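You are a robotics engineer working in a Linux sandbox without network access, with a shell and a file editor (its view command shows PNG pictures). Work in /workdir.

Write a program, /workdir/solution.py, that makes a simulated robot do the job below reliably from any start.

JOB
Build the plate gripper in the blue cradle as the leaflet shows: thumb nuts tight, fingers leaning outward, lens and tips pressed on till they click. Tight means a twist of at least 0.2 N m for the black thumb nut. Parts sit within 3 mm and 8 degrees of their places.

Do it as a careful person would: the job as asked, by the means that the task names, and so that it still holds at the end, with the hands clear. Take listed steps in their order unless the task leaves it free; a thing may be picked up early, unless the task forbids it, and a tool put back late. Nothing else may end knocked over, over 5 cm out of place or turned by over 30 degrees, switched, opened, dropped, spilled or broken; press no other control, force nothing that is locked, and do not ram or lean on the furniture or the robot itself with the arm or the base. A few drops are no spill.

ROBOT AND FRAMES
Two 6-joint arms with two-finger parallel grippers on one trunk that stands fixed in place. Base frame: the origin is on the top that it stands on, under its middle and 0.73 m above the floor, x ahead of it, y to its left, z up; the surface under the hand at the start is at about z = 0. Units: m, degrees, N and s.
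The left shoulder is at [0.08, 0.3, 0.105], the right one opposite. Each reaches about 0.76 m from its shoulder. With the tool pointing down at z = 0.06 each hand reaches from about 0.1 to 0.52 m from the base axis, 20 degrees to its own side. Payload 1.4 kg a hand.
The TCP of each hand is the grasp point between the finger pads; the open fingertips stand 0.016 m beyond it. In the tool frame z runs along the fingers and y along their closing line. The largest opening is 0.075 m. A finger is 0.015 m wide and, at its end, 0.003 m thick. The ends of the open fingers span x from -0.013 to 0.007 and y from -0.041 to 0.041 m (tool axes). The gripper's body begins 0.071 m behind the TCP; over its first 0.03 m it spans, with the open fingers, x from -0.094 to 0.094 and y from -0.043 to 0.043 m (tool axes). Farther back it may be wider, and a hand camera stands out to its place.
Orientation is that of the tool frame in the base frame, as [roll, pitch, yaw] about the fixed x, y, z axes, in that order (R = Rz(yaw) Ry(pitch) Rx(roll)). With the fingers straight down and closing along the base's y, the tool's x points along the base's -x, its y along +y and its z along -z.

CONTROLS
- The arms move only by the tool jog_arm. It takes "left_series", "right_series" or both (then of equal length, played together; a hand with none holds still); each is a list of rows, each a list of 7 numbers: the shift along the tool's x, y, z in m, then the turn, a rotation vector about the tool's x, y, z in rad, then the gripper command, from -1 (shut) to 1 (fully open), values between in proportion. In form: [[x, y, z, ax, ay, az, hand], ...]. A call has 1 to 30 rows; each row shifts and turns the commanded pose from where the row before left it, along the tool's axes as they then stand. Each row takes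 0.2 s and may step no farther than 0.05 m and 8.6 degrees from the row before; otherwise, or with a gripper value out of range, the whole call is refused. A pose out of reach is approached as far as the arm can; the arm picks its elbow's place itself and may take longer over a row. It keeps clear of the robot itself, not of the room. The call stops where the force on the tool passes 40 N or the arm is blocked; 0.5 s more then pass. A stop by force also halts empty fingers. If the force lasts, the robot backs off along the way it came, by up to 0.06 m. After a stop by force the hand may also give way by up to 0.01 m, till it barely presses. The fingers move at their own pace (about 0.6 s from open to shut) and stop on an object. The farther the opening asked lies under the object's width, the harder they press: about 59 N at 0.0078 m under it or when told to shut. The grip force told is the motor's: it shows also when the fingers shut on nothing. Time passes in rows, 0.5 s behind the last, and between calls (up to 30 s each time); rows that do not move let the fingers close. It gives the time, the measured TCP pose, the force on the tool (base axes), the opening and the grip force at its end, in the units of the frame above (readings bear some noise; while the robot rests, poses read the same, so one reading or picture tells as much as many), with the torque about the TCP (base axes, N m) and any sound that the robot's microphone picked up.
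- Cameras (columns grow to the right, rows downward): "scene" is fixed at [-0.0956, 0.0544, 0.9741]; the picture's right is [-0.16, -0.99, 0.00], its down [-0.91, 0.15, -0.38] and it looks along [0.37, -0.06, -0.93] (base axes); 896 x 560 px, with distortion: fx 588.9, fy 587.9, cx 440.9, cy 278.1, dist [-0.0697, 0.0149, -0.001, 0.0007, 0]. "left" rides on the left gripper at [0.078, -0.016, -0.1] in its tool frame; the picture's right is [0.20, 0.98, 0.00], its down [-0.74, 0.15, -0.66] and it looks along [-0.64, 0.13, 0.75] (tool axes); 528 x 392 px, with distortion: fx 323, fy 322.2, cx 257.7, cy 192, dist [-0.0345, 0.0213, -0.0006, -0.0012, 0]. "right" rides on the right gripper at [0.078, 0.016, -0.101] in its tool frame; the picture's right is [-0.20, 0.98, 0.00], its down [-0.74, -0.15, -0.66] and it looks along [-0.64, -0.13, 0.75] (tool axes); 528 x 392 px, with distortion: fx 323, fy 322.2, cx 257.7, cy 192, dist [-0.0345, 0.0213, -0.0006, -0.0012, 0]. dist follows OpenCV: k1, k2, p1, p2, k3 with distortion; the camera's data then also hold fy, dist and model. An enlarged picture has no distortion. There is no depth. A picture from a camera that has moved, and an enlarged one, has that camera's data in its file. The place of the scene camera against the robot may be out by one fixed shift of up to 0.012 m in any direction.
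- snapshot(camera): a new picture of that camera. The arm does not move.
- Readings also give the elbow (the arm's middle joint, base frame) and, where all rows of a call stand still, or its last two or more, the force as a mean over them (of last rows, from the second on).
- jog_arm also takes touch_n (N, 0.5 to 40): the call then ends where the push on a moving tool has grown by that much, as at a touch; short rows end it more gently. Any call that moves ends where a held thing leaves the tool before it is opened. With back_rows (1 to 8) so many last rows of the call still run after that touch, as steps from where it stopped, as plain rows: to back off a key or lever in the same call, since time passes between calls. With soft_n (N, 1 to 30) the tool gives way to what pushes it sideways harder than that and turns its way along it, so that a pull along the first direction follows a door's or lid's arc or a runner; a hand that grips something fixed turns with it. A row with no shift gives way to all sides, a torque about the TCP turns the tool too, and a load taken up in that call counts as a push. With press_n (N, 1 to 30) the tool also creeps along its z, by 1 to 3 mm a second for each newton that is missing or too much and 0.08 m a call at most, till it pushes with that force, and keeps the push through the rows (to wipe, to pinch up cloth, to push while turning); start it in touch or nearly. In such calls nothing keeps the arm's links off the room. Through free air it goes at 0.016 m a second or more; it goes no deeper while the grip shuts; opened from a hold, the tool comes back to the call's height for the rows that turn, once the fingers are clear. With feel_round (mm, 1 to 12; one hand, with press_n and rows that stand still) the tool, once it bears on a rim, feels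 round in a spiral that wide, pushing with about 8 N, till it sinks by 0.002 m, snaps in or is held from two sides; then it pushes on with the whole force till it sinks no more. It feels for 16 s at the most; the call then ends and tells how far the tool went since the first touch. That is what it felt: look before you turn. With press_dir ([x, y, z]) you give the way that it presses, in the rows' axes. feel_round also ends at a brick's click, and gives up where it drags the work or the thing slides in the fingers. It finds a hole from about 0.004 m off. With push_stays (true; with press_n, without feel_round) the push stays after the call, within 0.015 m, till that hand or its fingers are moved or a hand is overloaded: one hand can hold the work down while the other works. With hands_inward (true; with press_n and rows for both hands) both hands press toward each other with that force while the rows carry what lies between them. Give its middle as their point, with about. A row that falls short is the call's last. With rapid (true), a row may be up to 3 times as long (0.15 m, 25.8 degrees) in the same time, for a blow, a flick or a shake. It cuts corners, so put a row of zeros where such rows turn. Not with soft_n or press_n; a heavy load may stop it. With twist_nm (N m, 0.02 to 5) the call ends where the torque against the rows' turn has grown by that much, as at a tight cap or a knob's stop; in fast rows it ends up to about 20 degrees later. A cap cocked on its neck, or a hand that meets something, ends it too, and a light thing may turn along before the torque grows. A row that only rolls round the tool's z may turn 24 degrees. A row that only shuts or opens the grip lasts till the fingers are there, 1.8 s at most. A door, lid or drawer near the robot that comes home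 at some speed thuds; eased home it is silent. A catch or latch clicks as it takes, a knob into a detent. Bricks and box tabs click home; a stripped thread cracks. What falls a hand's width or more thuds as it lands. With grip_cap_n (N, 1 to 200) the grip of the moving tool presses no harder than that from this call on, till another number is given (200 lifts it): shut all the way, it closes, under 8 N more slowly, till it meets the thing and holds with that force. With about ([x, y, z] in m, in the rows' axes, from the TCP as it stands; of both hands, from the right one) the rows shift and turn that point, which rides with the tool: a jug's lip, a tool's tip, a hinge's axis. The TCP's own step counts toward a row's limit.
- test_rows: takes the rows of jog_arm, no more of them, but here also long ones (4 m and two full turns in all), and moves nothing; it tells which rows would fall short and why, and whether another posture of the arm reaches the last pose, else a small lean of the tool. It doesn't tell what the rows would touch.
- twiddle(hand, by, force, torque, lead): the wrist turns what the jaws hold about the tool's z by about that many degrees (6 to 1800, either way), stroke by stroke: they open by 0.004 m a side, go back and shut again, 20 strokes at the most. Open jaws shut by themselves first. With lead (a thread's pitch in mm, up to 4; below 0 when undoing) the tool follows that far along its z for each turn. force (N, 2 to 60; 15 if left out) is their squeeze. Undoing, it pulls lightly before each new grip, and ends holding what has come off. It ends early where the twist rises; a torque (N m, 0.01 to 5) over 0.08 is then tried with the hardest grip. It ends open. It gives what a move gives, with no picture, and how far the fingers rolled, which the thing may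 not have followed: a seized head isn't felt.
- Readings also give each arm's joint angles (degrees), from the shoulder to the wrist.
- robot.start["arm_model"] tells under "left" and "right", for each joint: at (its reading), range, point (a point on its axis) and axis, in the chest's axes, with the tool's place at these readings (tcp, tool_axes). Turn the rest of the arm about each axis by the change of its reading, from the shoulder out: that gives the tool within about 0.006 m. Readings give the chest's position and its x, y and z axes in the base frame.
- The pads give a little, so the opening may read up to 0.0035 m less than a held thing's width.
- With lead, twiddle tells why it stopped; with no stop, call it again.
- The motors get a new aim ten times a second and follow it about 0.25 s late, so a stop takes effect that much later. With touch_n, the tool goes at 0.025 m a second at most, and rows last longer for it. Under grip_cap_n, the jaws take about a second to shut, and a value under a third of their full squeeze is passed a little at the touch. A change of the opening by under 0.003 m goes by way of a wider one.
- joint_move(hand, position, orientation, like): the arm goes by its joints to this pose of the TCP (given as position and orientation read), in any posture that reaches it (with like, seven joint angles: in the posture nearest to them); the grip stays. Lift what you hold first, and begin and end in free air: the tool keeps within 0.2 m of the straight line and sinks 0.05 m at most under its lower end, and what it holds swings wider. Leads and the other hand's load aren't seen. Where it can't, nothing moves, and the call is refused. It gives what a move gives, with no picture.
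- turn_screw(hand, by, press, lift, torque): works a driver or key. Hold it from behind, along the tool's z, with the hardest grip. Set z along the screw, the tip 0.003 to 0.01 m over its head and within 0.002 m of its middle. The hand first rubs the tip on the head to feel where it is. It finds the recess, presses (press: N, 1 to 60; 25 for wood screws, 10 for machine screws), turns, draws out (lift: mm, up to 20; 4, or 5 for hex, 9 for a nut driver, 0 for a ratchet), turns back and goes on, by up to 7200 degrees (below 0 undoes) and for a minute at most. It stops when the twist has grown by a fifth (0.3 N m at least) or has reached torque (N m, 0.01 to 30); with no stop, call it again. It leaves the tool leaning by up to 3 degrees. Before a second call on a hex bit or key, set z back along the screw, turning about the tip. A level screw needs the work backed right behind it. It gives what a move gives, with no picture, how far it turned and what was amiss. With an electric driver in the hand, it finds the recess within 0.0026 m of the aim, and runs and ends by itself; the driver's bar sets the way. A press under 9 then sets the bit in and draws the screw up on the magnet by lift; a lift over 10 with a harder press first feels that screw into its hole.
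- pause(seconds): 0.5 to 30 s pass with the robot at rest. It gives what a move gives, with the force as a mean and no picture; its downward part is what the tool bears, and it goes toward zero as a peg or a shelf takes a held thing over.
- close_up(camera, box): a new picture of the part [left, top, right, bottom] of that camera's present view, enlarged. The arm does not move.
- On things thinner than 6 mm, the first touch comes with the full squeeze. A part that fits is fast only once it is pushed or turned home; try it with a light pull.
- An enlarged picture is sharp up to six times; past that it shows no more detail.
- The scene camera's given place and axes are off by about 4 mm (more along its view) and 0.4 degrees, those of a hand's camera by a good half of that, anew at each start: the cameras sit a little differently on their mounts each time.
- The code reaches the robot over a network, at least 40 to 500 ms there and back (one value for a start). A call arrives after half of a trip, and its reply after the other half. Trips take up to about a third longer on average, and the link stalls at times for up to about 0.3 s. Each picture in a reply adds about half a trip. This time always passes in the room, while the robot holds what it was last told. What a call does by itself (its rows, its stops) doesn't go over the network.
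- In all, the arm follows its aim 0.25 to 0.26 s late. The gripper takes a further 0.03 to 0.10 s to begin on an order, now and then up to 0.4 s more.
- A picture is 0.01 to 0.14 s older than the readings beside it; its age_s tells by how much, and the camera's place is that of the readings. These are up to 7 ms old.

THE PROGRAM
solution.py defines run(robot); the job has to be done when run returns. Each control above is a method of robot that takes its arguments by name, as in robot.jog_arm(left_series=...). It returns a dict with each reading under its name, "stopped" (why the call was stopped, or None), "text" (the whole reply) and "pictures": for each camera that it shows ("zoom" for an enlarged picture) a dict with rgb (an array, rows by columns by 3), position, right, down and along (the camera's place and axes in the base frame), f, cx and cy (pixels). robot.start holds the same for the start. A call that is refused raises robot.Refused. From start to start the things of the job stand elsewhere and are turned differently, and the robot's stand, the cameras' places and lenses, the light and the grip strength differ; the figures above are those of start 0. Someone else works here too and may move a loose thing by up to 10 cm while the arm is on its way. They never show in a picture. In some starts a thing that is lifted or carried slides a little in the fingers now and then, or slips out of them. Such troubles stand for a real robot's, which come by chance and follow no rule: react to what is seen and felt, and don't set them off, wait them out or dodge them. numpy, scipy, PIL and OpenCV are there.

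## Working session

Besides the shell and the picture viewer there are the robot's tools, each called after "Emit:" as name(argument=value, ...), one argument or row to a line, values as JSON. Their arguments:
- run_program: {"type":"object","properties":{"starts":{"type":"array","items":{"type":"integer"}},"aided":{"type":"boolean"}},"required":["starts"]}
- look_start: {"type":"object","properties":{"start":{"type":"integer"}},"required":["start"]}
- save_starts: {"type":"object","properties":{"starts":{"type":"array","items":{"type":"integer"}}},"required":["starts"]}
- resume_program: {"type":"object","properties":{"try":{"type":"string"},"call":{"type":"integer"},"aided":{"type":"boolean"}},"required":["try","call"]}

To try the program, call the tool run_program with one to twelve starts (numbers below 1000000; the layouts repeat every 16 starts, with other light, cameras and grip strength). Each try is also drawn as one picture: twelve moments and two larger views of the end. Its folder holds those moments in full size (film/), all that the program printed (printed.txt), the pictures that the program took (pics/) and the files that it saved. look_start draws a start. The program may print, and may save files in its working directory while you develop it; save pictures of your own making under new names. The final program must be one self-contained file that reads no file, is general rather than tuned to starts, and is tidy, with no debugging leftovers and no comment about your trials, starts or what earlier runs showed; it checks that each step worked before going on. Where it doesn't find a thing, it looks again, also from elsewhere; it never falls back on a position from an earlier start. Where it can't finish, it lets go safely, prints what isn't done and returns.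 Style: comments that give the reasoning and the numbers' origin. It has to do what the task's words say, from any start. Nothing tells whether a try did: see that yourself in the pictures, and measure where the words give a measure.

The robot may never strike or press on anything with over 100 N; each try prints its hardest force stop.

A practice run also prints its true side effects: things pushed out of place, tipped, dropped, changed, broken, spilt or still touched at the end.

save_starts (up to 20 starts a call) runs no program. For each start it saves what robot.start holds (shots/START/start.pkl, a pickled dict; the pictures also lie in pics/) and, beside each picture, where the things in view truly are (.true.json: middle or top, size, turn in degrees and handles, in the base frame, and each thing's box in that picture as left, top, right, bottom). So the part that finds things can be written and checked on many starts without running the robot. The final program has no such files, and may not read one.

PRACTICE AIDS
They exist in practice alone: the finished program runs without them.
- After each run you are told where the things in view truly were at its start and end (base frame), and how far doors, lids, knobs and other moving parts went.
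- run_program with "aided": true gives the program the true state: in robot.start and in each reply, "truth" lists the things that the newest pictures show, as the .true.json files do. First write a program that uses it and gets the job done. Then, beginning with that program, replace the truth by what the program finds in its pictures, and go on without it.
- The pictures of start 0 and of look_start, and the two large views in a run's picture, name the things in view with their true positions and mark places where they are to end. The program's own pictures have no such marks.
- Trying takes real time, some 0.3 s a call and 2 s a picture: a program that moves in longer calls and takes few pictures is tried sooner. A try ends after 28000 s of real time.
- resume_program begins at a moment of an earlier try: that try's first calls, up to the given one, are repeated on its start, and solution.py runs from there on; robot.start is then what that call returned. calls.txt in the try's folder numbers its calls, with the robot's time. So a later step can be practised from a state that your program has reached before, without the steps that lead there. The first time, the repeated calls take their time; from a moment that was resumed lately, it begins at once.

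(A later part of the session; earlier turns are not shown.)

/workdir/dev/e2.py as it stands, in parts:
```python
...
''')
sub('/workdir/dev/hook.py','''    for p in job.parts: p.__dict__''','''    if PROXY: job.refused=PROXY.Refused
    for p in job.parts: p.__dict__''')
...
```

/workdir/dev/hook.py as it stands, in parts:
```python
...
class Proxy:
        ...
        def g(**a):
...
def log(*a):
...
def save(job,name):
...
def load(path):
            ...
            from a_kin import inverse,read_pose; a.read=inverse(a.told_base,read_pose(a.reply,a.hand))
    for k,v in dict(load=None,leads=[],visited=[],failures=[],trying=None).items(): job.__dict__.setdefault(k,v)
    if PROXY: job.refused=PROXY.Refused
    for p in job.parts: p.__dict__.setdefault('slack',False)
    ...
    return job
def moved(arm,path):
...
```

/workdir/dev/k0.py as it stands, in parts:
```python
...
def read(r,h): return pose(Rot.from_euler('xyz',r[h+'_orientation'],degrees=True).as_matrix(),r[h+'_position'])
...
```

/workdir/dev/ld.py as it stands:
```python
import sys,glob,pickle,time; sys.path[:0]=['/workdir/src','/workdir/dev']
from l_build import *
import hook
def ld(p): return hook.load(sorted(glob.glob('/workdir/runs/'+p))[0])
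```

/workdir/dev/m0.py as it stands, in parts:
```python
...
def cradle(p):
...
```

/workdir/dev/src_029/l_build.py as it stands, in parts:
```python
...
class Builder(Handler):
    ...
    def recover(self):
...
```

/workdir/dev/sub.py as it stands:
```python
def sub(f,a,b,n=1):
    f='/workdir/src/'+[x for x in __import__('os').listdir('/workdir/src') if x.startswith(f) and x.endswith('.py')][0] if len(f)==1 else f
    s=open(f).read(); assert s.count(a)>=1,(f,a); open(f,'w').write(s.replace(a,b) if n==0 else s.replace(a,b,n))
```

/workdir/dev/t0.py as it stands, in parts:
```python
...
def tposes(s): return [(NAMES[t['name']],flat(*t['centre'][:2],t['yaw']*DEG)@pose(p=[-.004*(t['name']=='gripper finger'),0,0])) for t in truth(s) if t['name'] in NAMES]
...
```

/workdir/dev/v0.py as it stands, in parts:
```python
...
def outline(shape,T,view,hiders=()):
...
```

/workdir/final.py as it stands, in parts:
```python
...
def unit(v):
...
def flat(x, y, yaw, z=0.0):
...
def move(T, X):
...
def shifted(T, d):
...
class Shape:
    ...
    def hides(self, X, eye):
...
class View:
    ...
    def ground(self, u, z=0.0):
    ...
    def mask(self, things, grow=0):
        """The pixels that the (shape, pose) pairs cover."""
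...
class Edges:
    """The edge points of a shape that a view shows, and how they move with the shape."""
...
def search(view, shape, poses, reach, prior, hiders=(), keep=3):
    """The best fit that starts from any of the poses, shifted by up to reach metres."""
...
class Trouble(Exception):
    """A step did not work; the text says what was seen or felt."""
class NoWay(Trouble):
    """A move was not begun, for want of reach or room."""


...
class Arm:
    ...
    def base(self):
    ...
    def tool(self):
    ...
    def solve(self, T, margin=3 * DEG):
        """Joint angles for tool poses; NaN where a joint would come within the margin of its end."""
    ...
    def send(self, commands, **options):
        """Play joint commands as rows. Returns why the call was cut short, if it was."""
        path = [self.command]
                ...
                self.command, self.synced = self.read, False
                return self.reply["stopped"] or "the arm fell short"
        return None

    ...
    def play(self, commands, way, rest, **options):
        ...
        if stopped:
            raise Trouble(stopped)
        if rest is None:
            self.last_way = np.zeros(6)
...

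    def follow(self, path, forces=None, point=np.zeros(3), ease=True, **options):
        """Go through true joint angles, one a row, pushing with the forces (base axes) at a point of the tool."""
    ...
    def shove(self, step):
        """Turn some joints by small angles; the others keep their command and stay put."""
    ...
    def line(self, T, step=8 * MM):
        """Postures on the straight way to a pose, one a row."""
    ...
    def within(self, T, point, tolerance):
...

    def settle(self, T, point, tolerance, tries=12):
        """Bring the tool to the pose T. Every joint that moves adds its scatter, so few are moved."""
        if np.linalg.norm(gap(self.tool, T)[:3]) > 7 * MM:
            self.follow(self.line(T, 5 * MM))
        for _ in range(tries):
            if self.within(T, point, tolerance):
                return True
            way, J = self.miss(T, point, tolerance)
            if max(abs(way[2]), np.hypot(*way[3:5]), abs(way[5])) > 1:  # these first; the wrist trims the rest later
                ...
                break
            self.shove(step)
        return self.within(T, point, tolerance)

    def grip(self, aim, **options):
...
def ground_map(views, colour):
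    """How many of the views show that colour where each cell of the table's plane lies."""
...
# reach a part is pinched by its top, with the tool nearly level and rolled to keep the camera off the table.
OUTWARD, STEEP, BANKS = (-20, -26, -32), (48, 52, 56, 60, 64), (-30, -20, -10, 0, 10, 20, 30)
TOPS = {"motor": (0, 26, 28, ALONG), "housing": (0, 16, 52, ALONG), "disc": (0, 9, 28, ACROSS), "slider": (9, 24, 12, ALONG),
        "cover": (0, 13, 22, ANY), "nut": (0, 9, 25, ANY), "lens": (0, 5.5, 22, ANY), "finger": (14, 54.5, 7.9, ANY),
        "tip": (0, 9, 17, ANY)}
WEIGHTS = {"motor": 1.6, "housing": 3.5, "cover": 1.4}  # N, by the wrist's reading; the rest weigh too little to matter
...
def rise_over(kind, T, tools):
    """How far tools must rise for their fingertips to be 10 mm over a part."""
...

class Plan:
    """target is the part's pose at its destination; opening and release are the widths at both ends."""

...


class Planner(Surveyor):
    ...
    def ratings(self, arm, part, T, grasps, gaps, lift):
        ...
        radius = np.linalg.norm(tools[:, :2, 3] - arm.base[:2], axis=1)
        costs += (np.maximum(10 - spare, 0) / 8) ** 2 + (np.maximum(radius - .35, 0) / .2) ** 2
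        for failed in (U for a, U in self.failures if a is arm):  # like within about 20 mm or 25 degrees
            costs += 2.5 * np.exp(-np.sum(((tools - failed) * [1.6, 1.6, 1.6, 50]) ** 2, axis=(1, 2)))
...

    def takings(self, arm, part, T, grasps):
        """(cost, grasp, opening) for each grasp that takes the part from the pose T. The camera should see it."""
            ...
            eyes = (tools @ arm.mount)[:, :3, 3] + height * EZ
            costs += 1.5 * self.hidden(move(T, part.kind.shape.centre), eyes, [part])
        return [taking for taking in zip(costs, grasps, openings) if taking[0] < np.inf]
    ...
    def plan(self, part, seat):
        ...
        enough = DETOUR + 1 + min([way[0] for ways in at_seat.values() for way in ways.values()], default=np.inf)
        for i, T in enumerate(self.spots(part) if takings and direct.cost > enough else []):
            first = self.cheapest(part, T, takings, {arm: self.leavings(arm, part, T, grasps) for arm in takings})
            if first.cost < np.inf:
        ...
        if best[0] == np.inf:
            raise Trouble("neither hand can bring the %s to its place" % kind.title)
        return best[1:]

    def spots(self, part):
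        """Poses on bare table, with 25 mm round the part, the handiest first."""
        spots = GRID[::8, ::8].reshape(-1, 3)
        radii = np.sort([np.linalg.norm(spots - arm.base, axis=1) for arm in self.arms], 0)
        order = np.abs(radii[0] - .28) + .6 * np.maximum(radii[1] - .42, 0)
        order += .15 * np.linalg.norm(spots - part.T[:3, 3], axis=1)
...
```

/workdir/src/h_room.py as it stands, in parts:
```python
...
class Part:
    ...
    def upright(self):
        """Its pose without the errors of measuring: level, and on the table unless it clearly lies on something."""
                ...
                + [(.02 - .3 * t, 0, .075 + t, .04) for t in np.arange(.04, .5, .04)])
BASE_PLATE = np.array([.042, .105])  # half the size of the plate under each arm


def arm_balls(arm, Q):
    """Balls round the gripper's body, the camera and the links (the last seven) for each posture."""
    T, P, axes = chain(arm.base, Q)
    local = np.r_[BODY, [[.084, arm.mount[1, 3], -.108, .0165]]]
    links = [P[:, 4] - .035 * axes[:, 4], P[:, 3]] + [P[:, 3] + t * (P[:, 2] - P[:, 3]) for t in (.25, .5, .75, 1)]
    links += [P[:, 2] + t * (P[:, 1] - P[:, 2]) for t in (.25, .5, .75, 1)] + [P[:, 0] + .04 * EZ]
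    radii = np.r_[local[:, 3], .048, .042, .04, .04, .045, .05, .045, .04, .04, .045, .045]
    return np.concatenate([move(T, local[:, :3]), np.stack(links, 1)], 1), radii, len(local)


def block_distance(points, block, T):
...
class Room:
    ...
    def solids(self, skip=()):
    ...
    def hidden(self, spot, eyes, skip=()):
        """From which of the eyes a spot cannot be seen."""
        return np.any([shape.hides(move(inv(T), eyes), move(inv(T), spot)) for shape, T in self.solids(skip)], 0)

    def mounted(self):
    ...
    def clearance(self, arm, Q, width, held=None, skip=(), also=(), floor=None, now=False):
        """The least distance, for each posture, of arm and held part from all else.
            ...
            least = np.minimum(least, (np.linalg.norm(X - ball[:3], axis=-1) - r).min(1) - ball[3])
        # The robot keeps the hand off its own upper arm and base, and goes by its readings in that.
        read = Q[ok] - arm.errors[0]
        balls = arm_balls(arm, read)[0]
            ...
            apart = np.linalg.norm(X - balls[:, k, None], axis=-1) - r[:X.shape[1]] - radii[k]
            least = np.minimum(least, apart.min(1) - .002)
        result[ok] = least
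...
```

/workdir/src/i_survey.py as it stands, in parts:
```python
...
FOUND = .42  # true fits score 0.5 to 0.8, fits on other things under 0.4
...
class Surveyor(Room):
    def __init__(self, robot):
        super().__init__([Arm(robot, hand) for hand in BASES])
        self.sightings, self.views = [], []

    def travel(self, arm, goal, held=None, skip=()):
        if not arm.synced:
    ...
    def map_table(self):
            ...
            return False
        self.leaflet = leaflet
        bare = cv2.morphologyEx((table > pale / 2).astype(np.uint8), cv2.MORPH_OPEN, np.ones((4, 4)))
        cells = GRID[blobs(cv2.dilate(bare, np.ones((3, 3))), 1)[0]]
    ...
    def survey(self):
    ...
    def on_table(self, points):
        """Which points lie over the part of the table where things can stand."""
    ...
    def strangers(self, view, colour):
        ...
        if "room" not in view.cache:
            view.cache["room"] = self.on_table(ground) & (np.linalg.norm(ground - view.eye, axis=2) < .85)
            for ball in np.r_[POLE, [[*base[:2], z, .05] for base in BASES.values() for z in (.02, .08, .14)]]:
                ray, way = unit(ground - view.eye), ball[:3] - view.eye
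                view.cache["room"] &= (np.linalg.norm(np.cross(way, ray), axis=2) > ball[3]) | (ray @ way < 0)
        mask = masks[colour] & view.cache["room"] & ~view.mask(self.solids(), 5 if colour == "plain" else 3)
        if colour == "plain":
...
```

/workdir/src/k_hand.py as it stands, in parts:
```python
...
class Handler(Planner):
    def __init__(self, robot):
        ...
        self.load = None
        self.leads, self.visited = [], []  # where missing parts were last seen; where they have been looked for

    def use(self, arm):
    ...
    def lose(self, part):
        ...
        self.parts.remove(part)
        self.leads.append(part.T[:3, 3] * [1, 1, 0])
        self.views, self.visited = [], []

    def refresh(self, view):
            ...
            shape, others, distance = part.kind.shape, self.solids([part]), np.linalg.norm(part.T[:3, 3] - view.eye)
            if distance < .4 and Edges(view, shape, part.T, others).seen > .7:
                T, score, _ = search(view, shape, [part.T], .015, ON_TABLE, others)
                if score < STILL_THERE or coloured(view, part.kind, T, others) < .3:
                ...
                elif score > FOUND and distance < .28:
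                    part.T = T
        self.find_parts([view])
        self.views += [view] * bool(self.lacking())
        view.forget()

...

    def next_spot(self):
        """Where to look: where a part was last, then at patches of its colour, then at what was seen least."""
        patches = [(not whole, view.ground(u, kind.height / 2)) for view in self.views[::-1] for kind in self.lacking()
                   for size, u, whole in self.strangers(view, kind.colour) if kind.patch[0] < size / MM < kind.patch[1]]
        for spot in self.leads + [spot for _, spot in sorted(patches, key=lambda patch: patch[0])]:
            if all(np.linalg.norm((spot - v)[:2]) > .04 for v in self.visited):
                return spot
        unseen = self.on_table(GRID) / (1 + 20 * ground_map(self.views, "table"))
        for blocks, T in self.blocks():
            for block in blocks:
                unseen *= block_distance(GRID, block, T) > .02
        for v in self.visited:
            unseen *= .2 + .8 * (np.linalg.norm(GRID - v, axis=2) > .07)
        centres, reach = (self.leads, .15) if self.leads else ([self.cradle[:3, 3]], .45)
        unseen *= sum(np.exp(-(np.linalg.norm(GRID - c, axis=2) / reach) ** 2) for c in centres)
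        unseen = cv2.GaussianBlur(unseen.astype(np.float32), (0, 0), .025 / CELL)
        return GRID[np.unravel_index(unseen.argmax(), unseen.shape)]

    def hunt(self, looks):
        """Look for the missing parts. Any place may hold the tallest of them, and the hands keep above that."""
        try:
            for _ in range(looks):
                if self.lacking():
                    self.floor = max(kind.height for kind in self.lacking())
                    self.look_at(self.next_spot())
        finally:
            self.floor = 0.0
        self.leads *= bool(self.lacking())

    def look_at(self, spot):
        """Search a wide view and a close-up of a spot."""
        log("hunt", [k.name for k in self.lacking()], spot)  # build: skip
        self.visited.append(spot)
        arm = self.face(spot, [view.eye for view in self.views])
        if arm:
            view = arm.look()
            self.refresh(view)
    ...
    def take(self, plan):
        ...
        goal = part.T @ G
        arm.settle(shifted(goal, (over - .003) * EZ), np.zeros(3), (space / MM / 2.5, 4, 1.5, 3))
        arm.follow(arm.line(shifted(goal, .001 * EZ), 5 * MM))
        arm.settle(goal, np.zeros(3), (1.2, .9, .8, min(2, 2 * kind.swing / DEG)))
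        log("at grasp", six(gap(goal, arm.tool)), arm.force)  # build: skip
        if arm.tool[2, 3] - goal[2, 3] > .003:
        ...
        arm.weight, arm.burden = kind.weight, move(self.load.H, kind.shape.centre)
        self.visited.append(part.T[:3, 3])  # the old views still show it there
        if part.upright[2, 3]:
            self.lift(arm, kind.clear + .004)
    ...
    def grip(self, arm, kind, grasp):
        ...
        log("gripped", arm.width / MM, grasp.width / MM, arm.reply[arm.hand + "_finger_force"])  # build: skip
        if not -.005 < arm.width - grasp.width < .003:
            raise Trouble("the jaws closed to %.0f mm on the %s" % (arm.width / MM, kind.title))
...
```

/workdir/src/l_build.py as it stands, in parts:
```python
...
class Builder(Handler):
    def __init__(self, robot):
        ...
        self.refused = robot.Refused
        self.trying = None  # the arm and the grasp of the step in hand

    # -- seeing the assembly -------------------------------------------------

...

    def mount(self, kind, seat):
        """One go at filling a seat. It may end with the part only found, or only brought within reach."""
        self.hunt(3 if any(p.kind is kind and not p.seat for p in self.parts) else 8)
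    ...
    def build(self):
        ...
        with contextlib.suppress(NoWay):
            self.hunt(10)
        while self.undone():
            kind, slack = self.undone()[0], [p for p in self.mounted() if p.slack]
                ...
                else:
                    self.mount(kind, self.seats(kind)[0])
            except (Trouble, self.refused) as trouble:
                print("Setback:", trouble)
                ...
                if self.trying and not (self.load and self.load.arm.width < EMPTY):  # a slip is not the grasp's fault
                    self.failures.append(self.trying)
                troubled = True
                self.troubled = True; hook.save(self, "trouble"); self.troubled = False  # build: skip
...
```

```bash
cd /workdir/dev; cat > e3.py <<'E'
from sub import sub
# the robot's own body hides things
sub('h','''BASE_PLATE = np.array([.042, .105])  # half the size of the plate under each arm
''','''BASE_PLATE = np.array([.042, .105])  # half the size of the plate under each arm
TRUNK = np.r_[POLE, [[*base[:2], z, .05] for base in BASES.values() for z in (.02, .08, .14)]]


def behind_trunk(eyes, spots, margin=0.0):
    """Which lines of sight pass through the pole or an arm's base."""
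    ray, blocked = spots - eyes, False
    for ball in TRUNK:
        t = np.clip(((ball[:3] - eyes) * ray).sum(-1) / (ray * ray).sum(-1), 0, 1)
        blocked |= np.linalg.norm(eyes + t[..., None] * ray - ball[:3], axis=-1) < ball[3] + margin
    return blocked
''')
sub('h','''        return np.any([shape.hides(move(inv(T), eyes), move(inv(T), spot)) for shape, T in self.solids(skip)], 0)
''','''        blocked = [shape.hides(move(inv(T), eyes), move(inv(T), spot)) for shape, T in self.solids(skip)]
        return np.any(blocked, 0) | behind_trunk(eyes, spot)
''')
sub('i','''            view.cache["room"] = self.on_table(ground) & (np.linalg.norm(ground - view.eye, axis=2) < .85)
            for ball in np.r_[POLE, [[*base[:2], z, .05] for base in BASES.values() for z in (.02, .08, .14)]]:
                ray, way = unit(ground - view.eye), ball[:3] - view.eye
                view.cache["room"] &= (np.linalg.norm(np.cross(way, ray), axis=2) > ball[3]) | (ray @ way < 0)
''','''            covered = behind_trunk(view.eye, ground) | view.mask([(BOARD, self.leaflet @ BOARD_LEAN)], 5)
            view.cache["room"] = self.on_table(ground) & (np.linalg.norm(ground - view.eye, axis=2) < .85) & ~covered
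''')
sub('k','''            if distance < .4 and Edges(view, shape, part.T, others).seen > .7:
''','''            if distance > .4 or behind_trunk(view.eye, move(part.T, shape.centre), .02):
                continue
            if Edges(view, shape, part.T, others).seen > .7:
''')
sub('k','''                    part.T = T
        self.find_parts([view])
        self.views += [view] * bool(self.lacking())
''','''                    part.T, part.score = T, score
        self.find_parts([view])
        if self.lacking():
            self.views.append(view)
            self.bare += ground_map([view], "table")
''')
sub('i','''        self.sightings, self.views = [], []
''','''        self.sightings, self.views = [], []
        self.bare = None  # for each cell of the grid, how many views have shown bare table there
''')
sub('i','''        self.leaflet = leaflet
''','''        self.leaflet, self.bare = leaflet, table
''')
sub('k','''        self.leads, self.visited = [], []  # where missing parts were last seen; where they have been looked for
''','''        self.leads, self.visited = {}, []  # where each kind was last missed; where parts have been looked for
''')
sub('k','''        self.leads.append(part.T[:3, 3] * [1, 1, 0])
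        self.views, self.visited = [], []
''','''        self.leads[part.kind] = part.T[:3, 3] * [1, 1, 0]
        self.bare *= np.linalg.norm(GRID - self.leads[part.kind], axis=2) > .2
        self.views, self.visited = [], []
''')
s=open('/workdir/src/k_hand.py').read()
a=s.index('    def next_spot'); b=s.index('    def hunt')
s=s[:a]+'''    def next_spot(self):
        """Where to look: where a part was last, then at patches of its colour, then at what was seen least."""
        unseen = (self.on_table(GRID) / (1 + 20 * self.bare)).astype(np.float32)
        for blocks, T in self.blocks():
            for block in blocks:
                unseen *= block_distance(GRID, block, T) > .015
        room = cv2.dilate(cv2.blur(unseen, (3, 3)), np.ones((7, 7))).ravel()  # is there room for a part near by?
        leads, patches = [self.leads[kind] for kind in self.lacking() if kind in self.leads], []
        for view, kind in itertools.product(self.views[::-1], self.lacking()):
            for size, u, whole in self.strangers(view, kind.colour):
                spot = view.ground(u, kind.height / 2)
                merit = room[np.abs(GRID - spot).sum(2).argmin()] + .5 * (kind.colour != "plain")  # shadows are plain too
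                if kind.patch[0] < size / MM < kind.patch[1] and merit > .4:
                    patches.append((merit + .2 * whole - np.linalg.norm(spot - view.eye), spot))
        for spot in leads + [spot for _, spot in sorted(patches, key=lambda patch: -patch[0])]:
            if all(np.linalg.norm((spot - v)[:2]) > .04 for v in self.visited):
                return spot
        for v in self.visited:
            unseen *= .2 + .8 * (np.linalg.norm(GRID - v, axis=2) > .07)
        centres = [(self.cradle[:3, 3], .45, .1)] + [(lead, .15, 1) for lead in leads]
        unseen *= sum(weight * np.exp(-(np.linalg.norm(GRID - c, axis=2) / reach) ** 2) for c, reach, weight in centres)
        return GRID[np.unravel_index(cv2.GaussianBlur(unseen, (0, 0), .025 / CELL).argmax(), unseen.shape)]

'''+s[b:]
open('/workdir/src/k_hand.py','w').write(s)
sub('k','''        finally:
            self.floor = 0.0
        self.leads *= bool(self.lacking())
''','''        finally:
            self.floor = 0.0

    def take_stock(self):
        """Find the parts that the survey missed, and look again at those that it saw only faintly."""
        self.hunt(10)
        for part in list(self.parts):
            if part in self.parts and part.kind.colour == "plain" and part.score < FOUND + .06:
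                self.look_at(move(part.T, part.kind.shape.centre))
        self.hunt(6)
''')
sub('l','''            self.hunt(10)
''','''            self.take_stock()
''')
sub('k','''        self.visited.append(part.T[:3, 3])  # the old views still show it there
''','''        self.bare += 2 * (block_distance(GRID, kind.blocks[0], part.T) < .03)
        self.visited.append(part.T[:3, 3])  # the old views still show it there
''')
# stretched elbow
sub('j','''        costs += (np.maximum(10 - spare, 0) / 8) ** 2 + (np.maximum(radius - .35, 0) / .2) ** 2
''','''        costs += (np.maximum(10 - spare, 0) / 8) ** 2 + (np.maximum(radius - .35, 0) / .2) ** 2 + shakiness(read[:, 0]) ** 2
''')
sub('j','''class Plan:''','''def shakiness(q):
    """0 for a well bent elbow, 1 at 42 degrees: nearly straight, it and the shoulder set each other off."""
    return np.maximum(60 - q[..., 2] / DEG, 0) / 18


class Plan:''')
sub('k','''        arm.settle(shifted(goal, (over - .003) * EZ), np.zeros(3), (space / MM / 2.5, 4, 1.5, 3))
        arm.follow(arm.line(shifted(goal, .001 * EZ), 5 * MM))
        arm.settle(goal, np.zeros(3), (1.2, .9, .8, min(2, 2 * kind.swing / DEG)))
''','''        arm.settle(shifted(goal, (over - .003) * EZ), np.zeros(3), (space / MM / 2.5, 4, 1.5, 3), 8, .1)
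        arm.follow(arm.line(shifted(goal, .001 * EZ), 5 * MM))
        tolerance = np.array([1.2, .9, .8, min(2, 2 * kind.swing / DEG)]) * (1 + shakiness(arm.q) / 2)
        arm.settle(goal, np.zeros(3), tolerance, 12, .1)
''')
sub('e','''    def settle(self, T, point, tolerance, tries=12):
        """Bring the tool to the pose T. Every joint that moves adds its scatter, so few are moved."""
''','''    def settle(self, T, point, tolerance, tries, easing=0.0):
        """Bring the tool to the pose T. Every joint that moves adds its scatter, so few are moved.

        The tolerance grows by the share easing with each try.
        """
''')
sub('e','''        for _ in range(tries):
            if self.within(T, point, tolerance):
                return True
''','''        for i in range(tries):
            if self.within(T, point, np.multiply(tolerance, 1 + i * easing)):
                break
''')
sub('e','''            self.shove(step)
        return self.within(T, point, tolerance)
''','''            self.shove(step)
''')
# far parts
sub('g','(-30, -20, -10, 0, 10, 20, 30)','range(-40, 41, 10)')
sub('g','"tip": (0, 9, 17, ANY)','"tip": (0, 10.5, 17, ANY)')
sub('k','''        if not -.005 < arm.width - grasp.width < .003:''','''        if not -.005 < arm.width - grasp.width < .003 + .015 * abs(arm.tool[2, 1]):  # slanting pads meet it sooner''')
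# the robot's own guard
sub('e','''    """A move was not begun, for want of reach or room."""''','''    """A move was not made, or not to its end, for want of reach or room."""''')
sub('e','''        """Play joint commands as rows. Returns why the call was cut short, if it was."""''','''        """Play joint commands as rows. Returns the trouble that cut the call short, if one did."""''')
sub('e','''                return self.reply["stopped"] or "the arm fell short"
''','''                return Trouble(self.reply["stopped"]) if self.reply["stopped"] else NoWay("the arm fell short")
''')
sub('e','''            raise Trouble(stopped)
''','''            raise stopped
''')
sub('h','''apart.min(1) - .002)''','''apart.min(1) / 2 - .0005)''')
sub('h','''and goes by its readings in that.''','''and goes by its readings in that.
        # Its margin varies from none to 10 mm, so this room counts half.''')
sub('l','''                    self.failures.append(self.trying)
''','''                    self.failures += [self.trying] * (3 if isinstance(trouble, NoWay) else 1)
''')
sub('j','costs += 1.5 * self.hidden','costs += 3 * self.hidden')
sub('/workdir/dev/hook.py','''    if PROXY: job.refused''','''    if isinstance(job.leads,list): job.leads={}
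    if 'bare' not in job.__dict__:
        from f_table import ground_map; job.bare=ground_map(job.views,'table')
    if PROXY: job.refused''')
E
python e3.py; cat > q7.py <<'E'
from ld import *
from t0 import tposes
import re
for f in sorted(glob.glob('/workdir/runs/03[02]_start*/s*_survey.pkl')):
    s=int(re.search(r'start(\d+)',f).group(1)); job=hook.load(f); tp=tposes(s%16)
    old=len(job.parts); job.parts=[]; job.find_parts(job.views)
    miss=[(n,T[:2,3].round(2).tolist()) for n,T in tp if not any(p.kind.name==n and np.linalg.norm(p.T[:2,3]-T[:2,3])<.03 for p in job.parts)]
    out=[]
    for i in range(6 if job.lacking() else 0):
        sp=job.next_spot(); job.visited.append(sp); out.append('(%.2f %.2f)'%tuple(sp[:2]))
    if out or old!=len(job.parts): print(s,old,len(job.parts),[k.name for k in job.lacking()],miss,' '.join(out))
E
python q7.py; python q4.py | cut -c1-110 | head -6
```

```text
Still running in the background as job /tmp/bash_jobs.1000/be8d69de0dbc (pid 7021).
```

```bash
cat /tmp/bash_jobs.1000/be8d69de0dbc/std*; ps aux | grep "python q" | head -3
```

```text
agent     7044  0.0  0.0   4320  2640 ?        S    00:32   0:00 grep python q
```

```bash
cat /tmp/bash_jobs.1000/be8d69de0dbc/std*
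```

```text
10 12 12 ['finger'] [('finger', [0.44, -0.3])] (-0.04 -0.02) (0.46 -0.31) (0.40 -0.29) (-0.04 0.03) (0.47 -0.06) (0.15 -0.25)
2 12 12 ['finger'] [('finger', [0.41, -0.26])] (0.42 -0.25) (0.47 -0.13) (-0.05 -0.00) (0.38 -0.25) (0.47 -0.06) (0.47 -0.20)
3 10 10 ['cover', 'finger', 'tip'] [('cover', [0.57, -0.53]), ('finger', [0.71, -0.36]), ('tip', [0.57, -0.24])] (0.57 -0.24) (-0.04 0.04) (-0.04 -0.02) (-0.01 0.07) (0.67 -0.36) (0.44 -0.15)
4 11 11 ['disc', 'lens'] [('disc', [0.14, 0.29])] (0.14 -0.24) (-0.07 -0.21) (0.15 -0.34) (-0.02 -0.30) (0.15 0.29) (-0.07 0.23)
11 12 12 ['finger'] [('finger', [0.53, -0.16])] (0.17 0.21) (0.48 -0.17) (0.14 0.30) (0.62 -0.16) (0.15 -0.28) (0.06 0.43)
13 11 11 ['finger', 'tip'] [('finger', [0.52, -0.14]), ('tip', [0.75, -0.14])] (0.49 -0.15) (-0.03 0.05) (-0.05 0.01) (0.05 0.08) (0.39 0.12) (0.43 0.08)
14 12 12 ['finger'] [('finger', [0.19, -0.25])] (-0.04 0.03) (0.48 -0.13) (0.19 -0.24) (0.21 -0.30) (0.46 -0.02) (-0.00 0.07)
16 12 12 ['lens'] [('lens', [0.18, -0.32])] (0.16 -0.32) (0.12 -0.42) (-0.02 -0.15) (0.66 0.13) (0.00 -0.36) (0.05 -0.47)
17 12 12 ['nut'] [('nut', [0.13, 0.2])] (0.15 0.23) (0.14 -0.31) (0.16 0.34) (0.46 0.01) (-0.01 -0.24) (0.66 -0.27)
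19 12 12 ['cover'] [('cover', [0.57, -0.53])] (-0.04 0.03) (0.55 -0.49) (0.52 -0.57) (0.15 -0.31) (0.66 -0.49) (0.64 -0.19)
21 12 12 ['finger'] [('finger', [0.2, -0.3])] (0.20 -0.29) (-0.04 0.04) (-0.00 0.07) (0.14 -0.23) (0.14 -0.35) (0.08 -0.43)
4 11 11 ['disc', 'lens'] [('disc', [0.14, 0.29])] (0.14 -0.24) (0.15 -0.34) (-0.07 -0.21) (-0.02 -0.31) (0.15 0.29) (-0.07 0.23)
0 7.5s left (0, 1.8, 32, 0, -26, 150) False 2.4 [ 21.  -4. 146.  64.   7. -15.] [3.8 4.3 1.8] (np.float64(4.3)
1 6.2s left (0, 1.8, 32, 0, -12, 135) False 1.7 [  7. -12. 145.  58.   3. -15.] [3.8 2.1 1. ] (np.float64(2.1)
2 5.9s left (0, 1.8, 32, 0, -12, 150) False 1.3 [ 14. -15. 148.  58.   5. -23.] [0.4 3.1 1.8] (np.float64(3.1)
3 7.9s left (0, 1.8, 32, 0, -20, 150) False 1.8 [ 15.  -7. 144.  62.   7. -21.] [1.6 3.7 1.8] (np.float64(3.7)
4 12.1s left (0, 1.8, 32, 0, -26, 165) False 3.5 [ 31.  -9. 148.  65.   9. -19.] [-2.8  1.7  1.8] (np.float64(
5 7.1s left (0, 1.8, 32, 0, -32, 165) False 4.3 [ 34.  -3. 147.  66.   9. -16.] [-0.2  3.1  1.5] (np.float64(3
```

```bash
cd /workdir/dev; python - <<'E'
from sub import sub
sub('i','behind_trunk(view.eye, ground) |','behind_trunk(view.eye, ground, .01) |')
E
cat > far.py <<'E'
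import sys; sys.path[:0]=['/workdir/src','/workdir/dev']
from l_build import *
import hook,time,traceback
def run(robot):
    r=hook.Proxy(robot)
    job=Builder(r); job.survey(); job.take_stock(); hook.save(job,'survey')
    far=lambda p:min(np.linalg.norm(p.T[:3,3]-a.base) for a in job.arms)
    for i in range(8):
        try:
            job.hunt(3)
            part=max(job.parts,key=far)
            if far(part)<.62: break
            seat=job.cradle@flat(.04,0,0,.13)
            plan,direct=job.plan(part,seat)
            log('plan',part.kind.name,plan.arm.hand,plan.grasp.family,direct,plan.cost,far(part),plan.opening/MM); print(part.kind.name,plan.grasp.family,round(far(part),3))
            job.trying=plan.arm,part.T@plan.grasp.G
            if direct: break
            if job.take(plan): job.set_down(plan.target,plan.release)
        except Trouble as t:
            print('T',t); log('TROUBLE',t); job.failures+=[job.trying]*bool(job.trying); job.recover()
    job.withdraw()
E
cp far.py ../solution.py
```

```text
(no output)
```

Emit:
run_program(
  starts=[13,29,45,61],
)

```text
start 13: the program ran to its end; ended at 304 s after 85 calls; force stops 0; side effects: none; picture: runs/033_start13/film.png
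truly, at the start (base frame, m): drive motor middle [0.266, -0.294, 0.025], turned -176.0 degrees; gripper housing middle [0.249, 0.035, 0.02], turned 30.0 degrees; crank disc middle [0.467, -0.069, 0.008], turned 170.0 degrees; gripper cover middle [0.462, -0.474, 0.014], turned -104.0 degrees; jaw slider middle [0.369, -0.051, 0.017], turned -154.0 degrees; gripper finger middle [0.52, -0.138, 0.032], turned -171.0 degrees; jaw slider middle [0.545, -0.232, 0.017], turned -60.0 degrees; gripper finger middle [0.653, -0.339, 0.032], turned 171.0 degrees; lamp lens middle [0.621, -0.28, 0.009], turned 140.0 degrees; black thumb nut middle [0.277, 0.211, 0.008], turned 164.0 degrees; finger tip middle [0.556, -0.087, 0.009], turned 146.0 degrees; black thumb nut middle [0.312, -0.017, 0.008], turned -64.0 degrees; finger tip middle [0.751, -0.141, 0.009], turned -131.0 degrees; leaflet middle [0.604, 0.08, 0.133], turned -45.0 degrees
truly, at the end (base frame, m): drive motor middle [0.266, -0.294, 0.025], turned -176.0 degrees; gripper housing middle [0.249, 0.035, 0.02], turned 30.0 degrees; crank disc middle [0.467, -0.069, 0.008], turned 170.0 degrees; gripper cover middle [0.462, -0.474, 0.014], turned -104.0 degrees; jaw slider middle [0.369, -0.051, 0.017], turned -154.0 degrees; gripper finger middle [0.52, -0.138, 0.032], turned -171.0 degrees; jaw slider middle [0.545, -0.232, 0.017], turned -60.0 degrees; gripper finger middle [0.653, -0.339, 0.032], turned 171.0 degrees; lamp lens middle [0.621, -0.28, 0.009], turned 140.0 degrees; black thumb nut middle [0.277, 0.211, 0.008], turned 164.0 degrees; finger tip middle [0.556, -0.087, 0.009], turned 146.0 degrees; black thumb nut middle [0.312, -0.017, 0.008], turned -64.0 degrees; finger tip middle [0.751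, -0.141, 0.009], turned -131.0 degrees
T neither hand can bring the finger tip to its place
T neither hand can bring the finger tip to its place
T neither hand can bring the finger tip to its place
T neither hand can bring the finger tip to its place
T neither hand can bring the finger tip to its place
T neither hand can bring the finger tip to its place
T neither hand can bring the finger tip to its place
T neither hand can bring the finger tip to its place

start 29: the program ran to its end; ended at 359 s after 103 calls; force stops 0; side effects: none; picture: runs/033_start29/film.png
truly, at the start (base frame, m): drive motor middle [0.266, -0.294, 0.025], turned -176.0 degrees; gripper housing middle [0.249, 0.035, 0.02], turned 30.0 degrees; crank disc middle [0.467, -0.069, 0.008], turned 170.0 degrees; gripper cover middle [0.462, -0.474, 0.014], turned -104.0 degrees; jaw slider middle [0.369, -0.051, 0.017], turned -154.0 degrees; gripper finger middle [0.52, -0.138, 0.032], turned -171.0 degrees; jaw slider middle [0.545, -0.232, 0.017], turned -60.0 degrees; gripper finger middle [0.653, -0.339, 0.032], turned 171.0 degrees; lamp lens middle [0.621, -0.28, 0.009], turned 140.0 degrees; black thumb nut middle [0.277, 0.211, 0.008], turned 164.0 degrees; finger tip middle [0.556, -0.087, 0.009], turned 146.0 degrees; black thumb nut middle [0.312, -0.017, 0.008], turned -64.0 degrees; finger tip middle [0.751, -0.141, 0.009], turned -131.0 degrees; leaflet middle [0.604, 0.08, 0.133], turned -45.0 degrees
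truly, at the end (base frame, m): drive motor middle [0.266, -0.294, 0.025], turned -176.0 degrees; gripper housing middle [0.249, 0.035, 0.02], turned 30.0 degrees; crank disc middle [0.467, -0.069, 0.008], turned 170.0 degrees; gripper cover middle [0.462, -0.474, 0.014], turned -104.0 degrees; jaw slider middle [0.369, -0.051, 0.017], turned -154.0 degrees; gripper finger middle [0.52, -0.138, 0.032], turned -171.0 degrees; jaw slider middle [0.545, -0.232, 0.017], turned -60.0 degrees; gripper finger middle [0.653, -0.339, 0.032], turned 171.0 degrees; lamp lens middle [0.621, -0.28, 0.009], turned 140.0 degrees; black thumb nut middle [0.277, 0.211, 0.008], turned 164.0 degrees; finger tip middle [0.556, -0.087, 0.009], turned 146.0 degrees; black thumb nut middle [0.312, -0.017, 0.008], turned -64.0 degrees; finger tip middle [0.751, -0.141, 0.009], turned -131.0 degrees
T neither hand can bring the finger tip to its place
T neither hand can bring the finger tip to its place
T neither hand can bring the finger tip to its place
T neither hand can bring the finger tip to its place
T neither hand can bring the finger tip to its place
T neither hand can bring the finger tip to its place
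T neither hand can bring the finger tip to its place
T neither hand can bring the finger tip to its place

start 45: the program ran to its end; ended at 314 s after 88 calls; force stops 0; side effects: none; picture: runs/033_start45/film.png
truly, at the start (base frame, m): drive motor middle [0.266, -0.294, 0.025], turned -176.0 degrees; gripper housing middle [0.249, 0.035, 0.02], turned 30.0 degrees; crank disc middle [0.467, -0.069, 0.008], turned 170.0 degrees; gripper cover middle [0.462, -0.474, 0.014], turned -104.0 degrees; jaw slider middle [0.369, -0.051, 0.017], turned -154.0 degrees; gripper finger middle [0.52, -0.138, 0.032], turned -171.0 degrees; jaw slider middle [0.545, -0.232, 0.017], turned -60.0 degrees; gripper finger middle [0.653, -0.339, 0.032], turned 171.0 degrees; lamp lens middle [0.621, -0.28, 0.009], turned 140.0 degrees; black thumb nut middle [0.277, 0.211, 0.008], turned 164.0 degrees; finger tip middle [0.556, -0.087, 0.009], turned 146.0 degrees; black thumb nut middle [0.312, -0.017, 0.008], turned -64.0 degrees; finger tip middle [0.751, -0.141, 0.009], turned -131.0 degrees; leaflet middle [0.604, 0.08, 0.133], turned -45.0 degrees
truly, at the end (base frame, m): drive motor middle [0.266, -0.294, 0.025], turned -176.0 degrees; gripper housing middle [0.249, 0.035, 0.02], turned 30.0 degrees; crank disc middle [0.467, -0.069, 0.008], turned 170.0 degrees; gripper cover middle [0.462, -0.474, 0.014], turned -104.0 degrees; jaw slider middle [0.369, -0.051, 0.017], turned -154.0 degrees; gripper finger middle [0.52, -0.138, 0.032], turned -171.0 degrees; jaw slider middle [0.545, -0.232, 0.017], turned -60.0 degrees; gripper finger middle [0.653, -0.339, 0.032], turned 171.0 degrees; lamp lens middle [0.621, -0.28, 0.009],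 turned 140.0 degrees; black thumb nut middle [0.277, 0.211, 0.008], turned 164.0 degrees; finger tip middle [0.556, -0.087, 0.009], turned 146.0 degrees; black thumb nut middle [0.312, -0.017, 0.008], turned -64.0 degrees; finger tip middle [0.751, -0.141, 0.009], turned -131.0 degrees
T neither hand can bring the finger tip to its place
T neither hand can bring the finger tip to its place
T neither hand can bring the finger tip to its place
T neither hand can bring the finger tip to its place
T neither hand can bring the finger tip to its place
T neither hand can bring the finger tip to its place
T neither hand can bring the finger tip to its place
T neither hand can bring the finger tip to its place

start 61: the program ran to its end; ended at 319 s after 97 calls; force stops 0; side effects: none; picture: runs/033_start61/film.png
truly, at the start (base frame, m): drive motor middle [0.266, -0.294, 0.025], turned -176.0 degrees; gripper housing middle [0.249, 0.035, 0.02], turned 30.0 degrees; crank disc middle [0.467, -0.069, 0.008], turned 170.0 degrees; gripper cover middle [0.462, -0.474, 0.014], turned -104.0 degrees; jaw slider middle [0.369, -0.051, 0.017], turned -154.0 degrees; gripper finger middle [0.52, -0.138, 0.032], turned -171.0 degrees; jaw slider middle [0.545, -0.232, 0.017], turned -60.0 degrees; gripper finger middle [0.653, -0.339, 0.032], turned 171.0 degrees; lamp lens middle [0.621, -0.28, 0.009], turned 140.0 degrees; black thumb nut middle [0.277, 0.211, 0.008], turned 164.0 degrees; finger tip middle [0.556, -0.087, 0.009], turned 146.0 degrees; black thumb nut middle [0.312, -0.017, 0.008], turned -64.0 degrees; finger tip middle [0.751, -0.141, 0.009], turned -131.0 degrees; leaflet middle [0.604, 0.08, 0.133], turned -45.0 degrees
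truly, at the end (base frame, m): drive motor middle [0.194, -0.355, 0.025], turned 177.0 degrees; gripper housing middle [0.249, 0.035, 0.02], turned 30.0 degrees; crank disc middle [0.467, -0.069, 0.008], turned 170.0 degrees; gripper cover middle [0.462, -0.474, 0.014], turned -104.0 degrees; jaw slider middle [0.369, -0.051, 0.017], turned -154.0 degrees; gripper finger middle [0.52, -0.138, 0.032], turned -171.0 degrees; jaw slider middle [0.545, -0.232, 0.017], turned -60.0 degrees; gripper finger middle [0.653, -0.339, 0.032], turned 171.0 degrees; lamp lens middle [0.621, -0.28, 0.009], turned 140.0 degrees; black thumb nut middle [0.277, 0.211, 0.008], turned 164.0 degrees; finger tip middle [0.556, -0.087, 0.009], turned 146.0 degrees; black thumb nut middle [0.312, -0.017, 0.008], turned -64.0 degrees; finger tip middle [0.751, -0.141, 0.009], turned -131.0 degrees
T neither hand can bring the finger tip to its place
T neither hand can bring the finger tip to its place
T neither hand can bring the finger tip to its place
T neither hand can bring the finger tip to its place
T neither hand can bring the finger tip to its place
T neither hand can bring the finger tip to its place
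T neither hand can bring the finger tip to its place
T neither hand can bring the finger tip to its place
```

```bash
cd /workdir/dev; cat > q13.py <<'E'
from ld import *
for s in (13,29,45,61):
    job=ld('033_start%d/s*survey*'%s); arm=job.arms[1]
    part=max(job.parts,key=lambda p:np.linalg.norm(p.T[:3,3]-arm.base)); kind=part.kind
    print(s,part.T[:3,3],'r',np.linalg.norm(part.T[:2,3]-arm.base[:2]).round(3),'edge',(job.outline[:,:2]@part.T[:2,3]+job.outline[:,2]).max().round(3),'leaflet',move(inv(job.leaflet),part.T[:3,3]),len(job.takings(arm,part,part.upright,kind.stretches)))
    gr=kind.stretches; tools=part.upright@np.array([g.G for g in gr]); lift=rise_over(kind,part.upright,tools)
    Q=arm.solve(tools,4*DEG); Q2=arm.solve(shifted(tools,lift[:,None]*EZ),4*DEG); rows=[]
    for i in np.flatnonzero(~np.isnan(Q).any(1)):
        c=[(job.clearance(arm,q,.031,skip=[part],floor=f,also=a)[0]*1e3).round(1) for q,f,a in((Q[i],0,[(kind.blocks,part.upright)]),(Q[i],0,()),(Q[i],-1,()),(Q2[i],-1,()))]
        rows.append((c[0],gr[i].family[1:],(Q[i]/DEG).round(),c))
    for r in sorted(rows,key=lambda r:-r[0])[:3]: print('   ',r[1],r[2],np.array(r[3]))
E
python q13.py
```

```text
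13 [ 0.75 -0.14 -0.  ] r 0.723 edge -0.021 leaflet [ 0.06 -0.26 -0.  ] 2
    (10.5, 17, 40, 60, 0) [ 8. 76. 28. 17. -7. 36.] [0.9 0.9 4.5 4.5]
    (10.5, 17, 30, 60, 0) [ 9. 77. 24. 19. -6. 26.] [0.5 0.5 0.5 0.5]
    (10.5, 17, 40, 64, 0) [ 8. 70. 42.  4. -7. 37.] [0.5 0.5 3.2 3.2]
29 [ 0.76 -0.14 -0.  ] r 0.726 edge -0.016 leaflet [ 0.06 -0.27 -0.  ] 1
    (10.5, 17, 30, 60, 0) [10. 78. 21. 20. -2. 29.] [    1.6     1.6     1.6 -1000. ]
    (10.5, 17, 40, 60, 0) [ 9. 76. 27. 17. -3. 38.] [0.9 0.9 2.7 2.7]
    (10.5, 17, 40, 64, 0) [ 9. 70. 42.  4. -3. 39.] [0.5 0.5 3.3 3.3]
45 [ 0.75 -0.14 -0.  ] r 0.723 edge -0.023 leaflet [ 0.05 -0.27 -0.  ] 2
    (10.5, 17, 30, 60, 0) [10. 75. 27. 18. -3. 28.] [2.9 2.9 4.9 5. ]
    (10.5, 17, 40, 60, 0) [ 9. 74. 31. 15. -4. 38.] [0.9 0.9 8.8 9.3]
    (10.5, 17, 40, 64, 0) [ 9. 69. 44.  3. -4. 38.] [0.5 0.5 7.5 8.2]
61 [ 0.75 -0.14 -0.  ] r 0.721 edge -0.023 leaflet [ 0.05 -0.26 -0.  ] 1
    (10.5, 17, 40, 60, 0) [ 9. 73. 33. 14. -6. 36.] [0.9 0.9 1.8 4.6]
    (10.5, 17, 40, 64, 0) [ 8. 69. 45.  3. -6. 37.] [0.5 0.5 0.8 4.3]
    (10.5, 17, 30, 60, 0) [ 9. 74. 29. 16. -6. 27.] [-2.2 -2.2 -2.2  0.7]
```

```bash
cd /workdir/dev; cat > e4.py <<'E'
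from sub import sub
sub('j','''        for i, T in enumerate(self.spots(part) if takings and direct.cost > enough else []):
''','''        tilt = min((family[4] for family in families), default=0)  # a level tool needs a stretched arm
        for i, T in enumerate(self.spots(part, max(.28, .0088 * tilt)) if takings and direct.cost > enough else []):
''')
sub('j','''    def spots(self, part):
        """Poses on bare table, with 25 mm round the part, the handiest first."""''','''    def stranded(self, part):
        """Would the gripper, built up to this part, leave no fair way to take it? If so, returns a seat for it."""
        parts, self.parts = self.parts, []
        for kind in list(KINDS.values())[:list(KINDS).index(part.kind.name) + 1]:
            belows = [self.cradle] if kind.below == "cradle" else [p.T for p in self.parts if p.kind.name == kind.below]
            self.parts += [Part(kind, T @ offset) for T in belows for offset in kind.seats]
        fair = any(cost < 2 * DETOUR for grasps in (kind.grasps, kind.stretches) for arm in self.arms
                   for cost, _, _ in self.takings(arm, part, part.upright, grasps))
        seat, self.parts = self.parts[-1].T, parts
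        return None if fair else seat

    def spots(self, part, radius=.28):
        """Poses on bare table, with 25 mm round the part; first those at about that radius from an arm."""''')
sub('j','''np.abs(radii[0] - .28) + .6 * np.maximum(radii[1] - .42, 0)''','''np.abs(radii[0] - radius) + .6 * np.maximum(radii[1] - radius - .14, 0)''')
sub('j','''            raise Trouble("neither hand can bring''','''            raise NoWay("neither hand can bring''')
sub('l','''    def mount(self, kind, seat):
''','''    def fetch(self):
        """Bring a part nearer that would later be out of reach, if there is one and a way to it. True if it tried."""
        for part in [p for p in self.parts if not p.seat and p.kind is not self.undone()[0] and p not in self.handy]:
            seat = self.stranded(part)
            if seat is None:
                self.handy.append(part)
                continue
            try:
                plan, direct = self.plan(part, seat)
            except NoWay:
                continue
            if not direct:
                log("plan", part.kind.name, plan.arm.hand, plan.grasp.family, "fetch", plan.cost, 0, 0)  # build: skip
                self.trying = plan.arm, part.T @ plan.grasp.G
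                if self.take(plan):
                    self.set_down(plan.target, plan.release)
                return True
        return False

    def mount(self, kind, seat):
''')
sub('l','''        self.trying = None  # the arm and the grasp of the step in hand
''','''        self.trying = None  # the arm and the grasp of the step in hand
        self.handy = []  # the parts that will stay within reach
''')
sub('l','''                else:
                    self.mount(kind''','''                elif goes[kind.name] > GOES / 2 or not self.fetch():
                    self.mount(kind''')
sub('/workdir/dev/hook.py','trying=None)','trying=None,handy=[])')
E
python e4.py; cat > q13.py <<'E'
from ld import *
for d in ('033_start13','033_start29','033_start45','033_start61','032_start19','032_start4'):
    job=ld(d+'/s*survey*'); t0=time.time()
    for part in job.parts:
        seat=job.stranded(part)
        if seat is None: continue
        t1=time.time()
        try: pl,direct=job.plan(part,seat); print(d,part.kind.name,pl.grasp.family,direct,round(pl.cost,1),pl.target[:2,3],pl.opening,pl.release,'%.0fs'%(time.time()-t1))
        except NoWay as e: print(d,part.kind.name,e,'%.0fs'%(time.time()-t1))
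    print(d,'%.0fs'%(time.time()-t0))
E
timeout 550 python q13.py
```

```text
033_start13 6s
033_start29 tip neither hand can bring the finger tip to its place 7s
033_start29 12s
033_start45 5s
033_start61 tip neither hand can bring the finger tip to its place 9s
033_start61 15s
032_start19 6s
032_start4 7s
```

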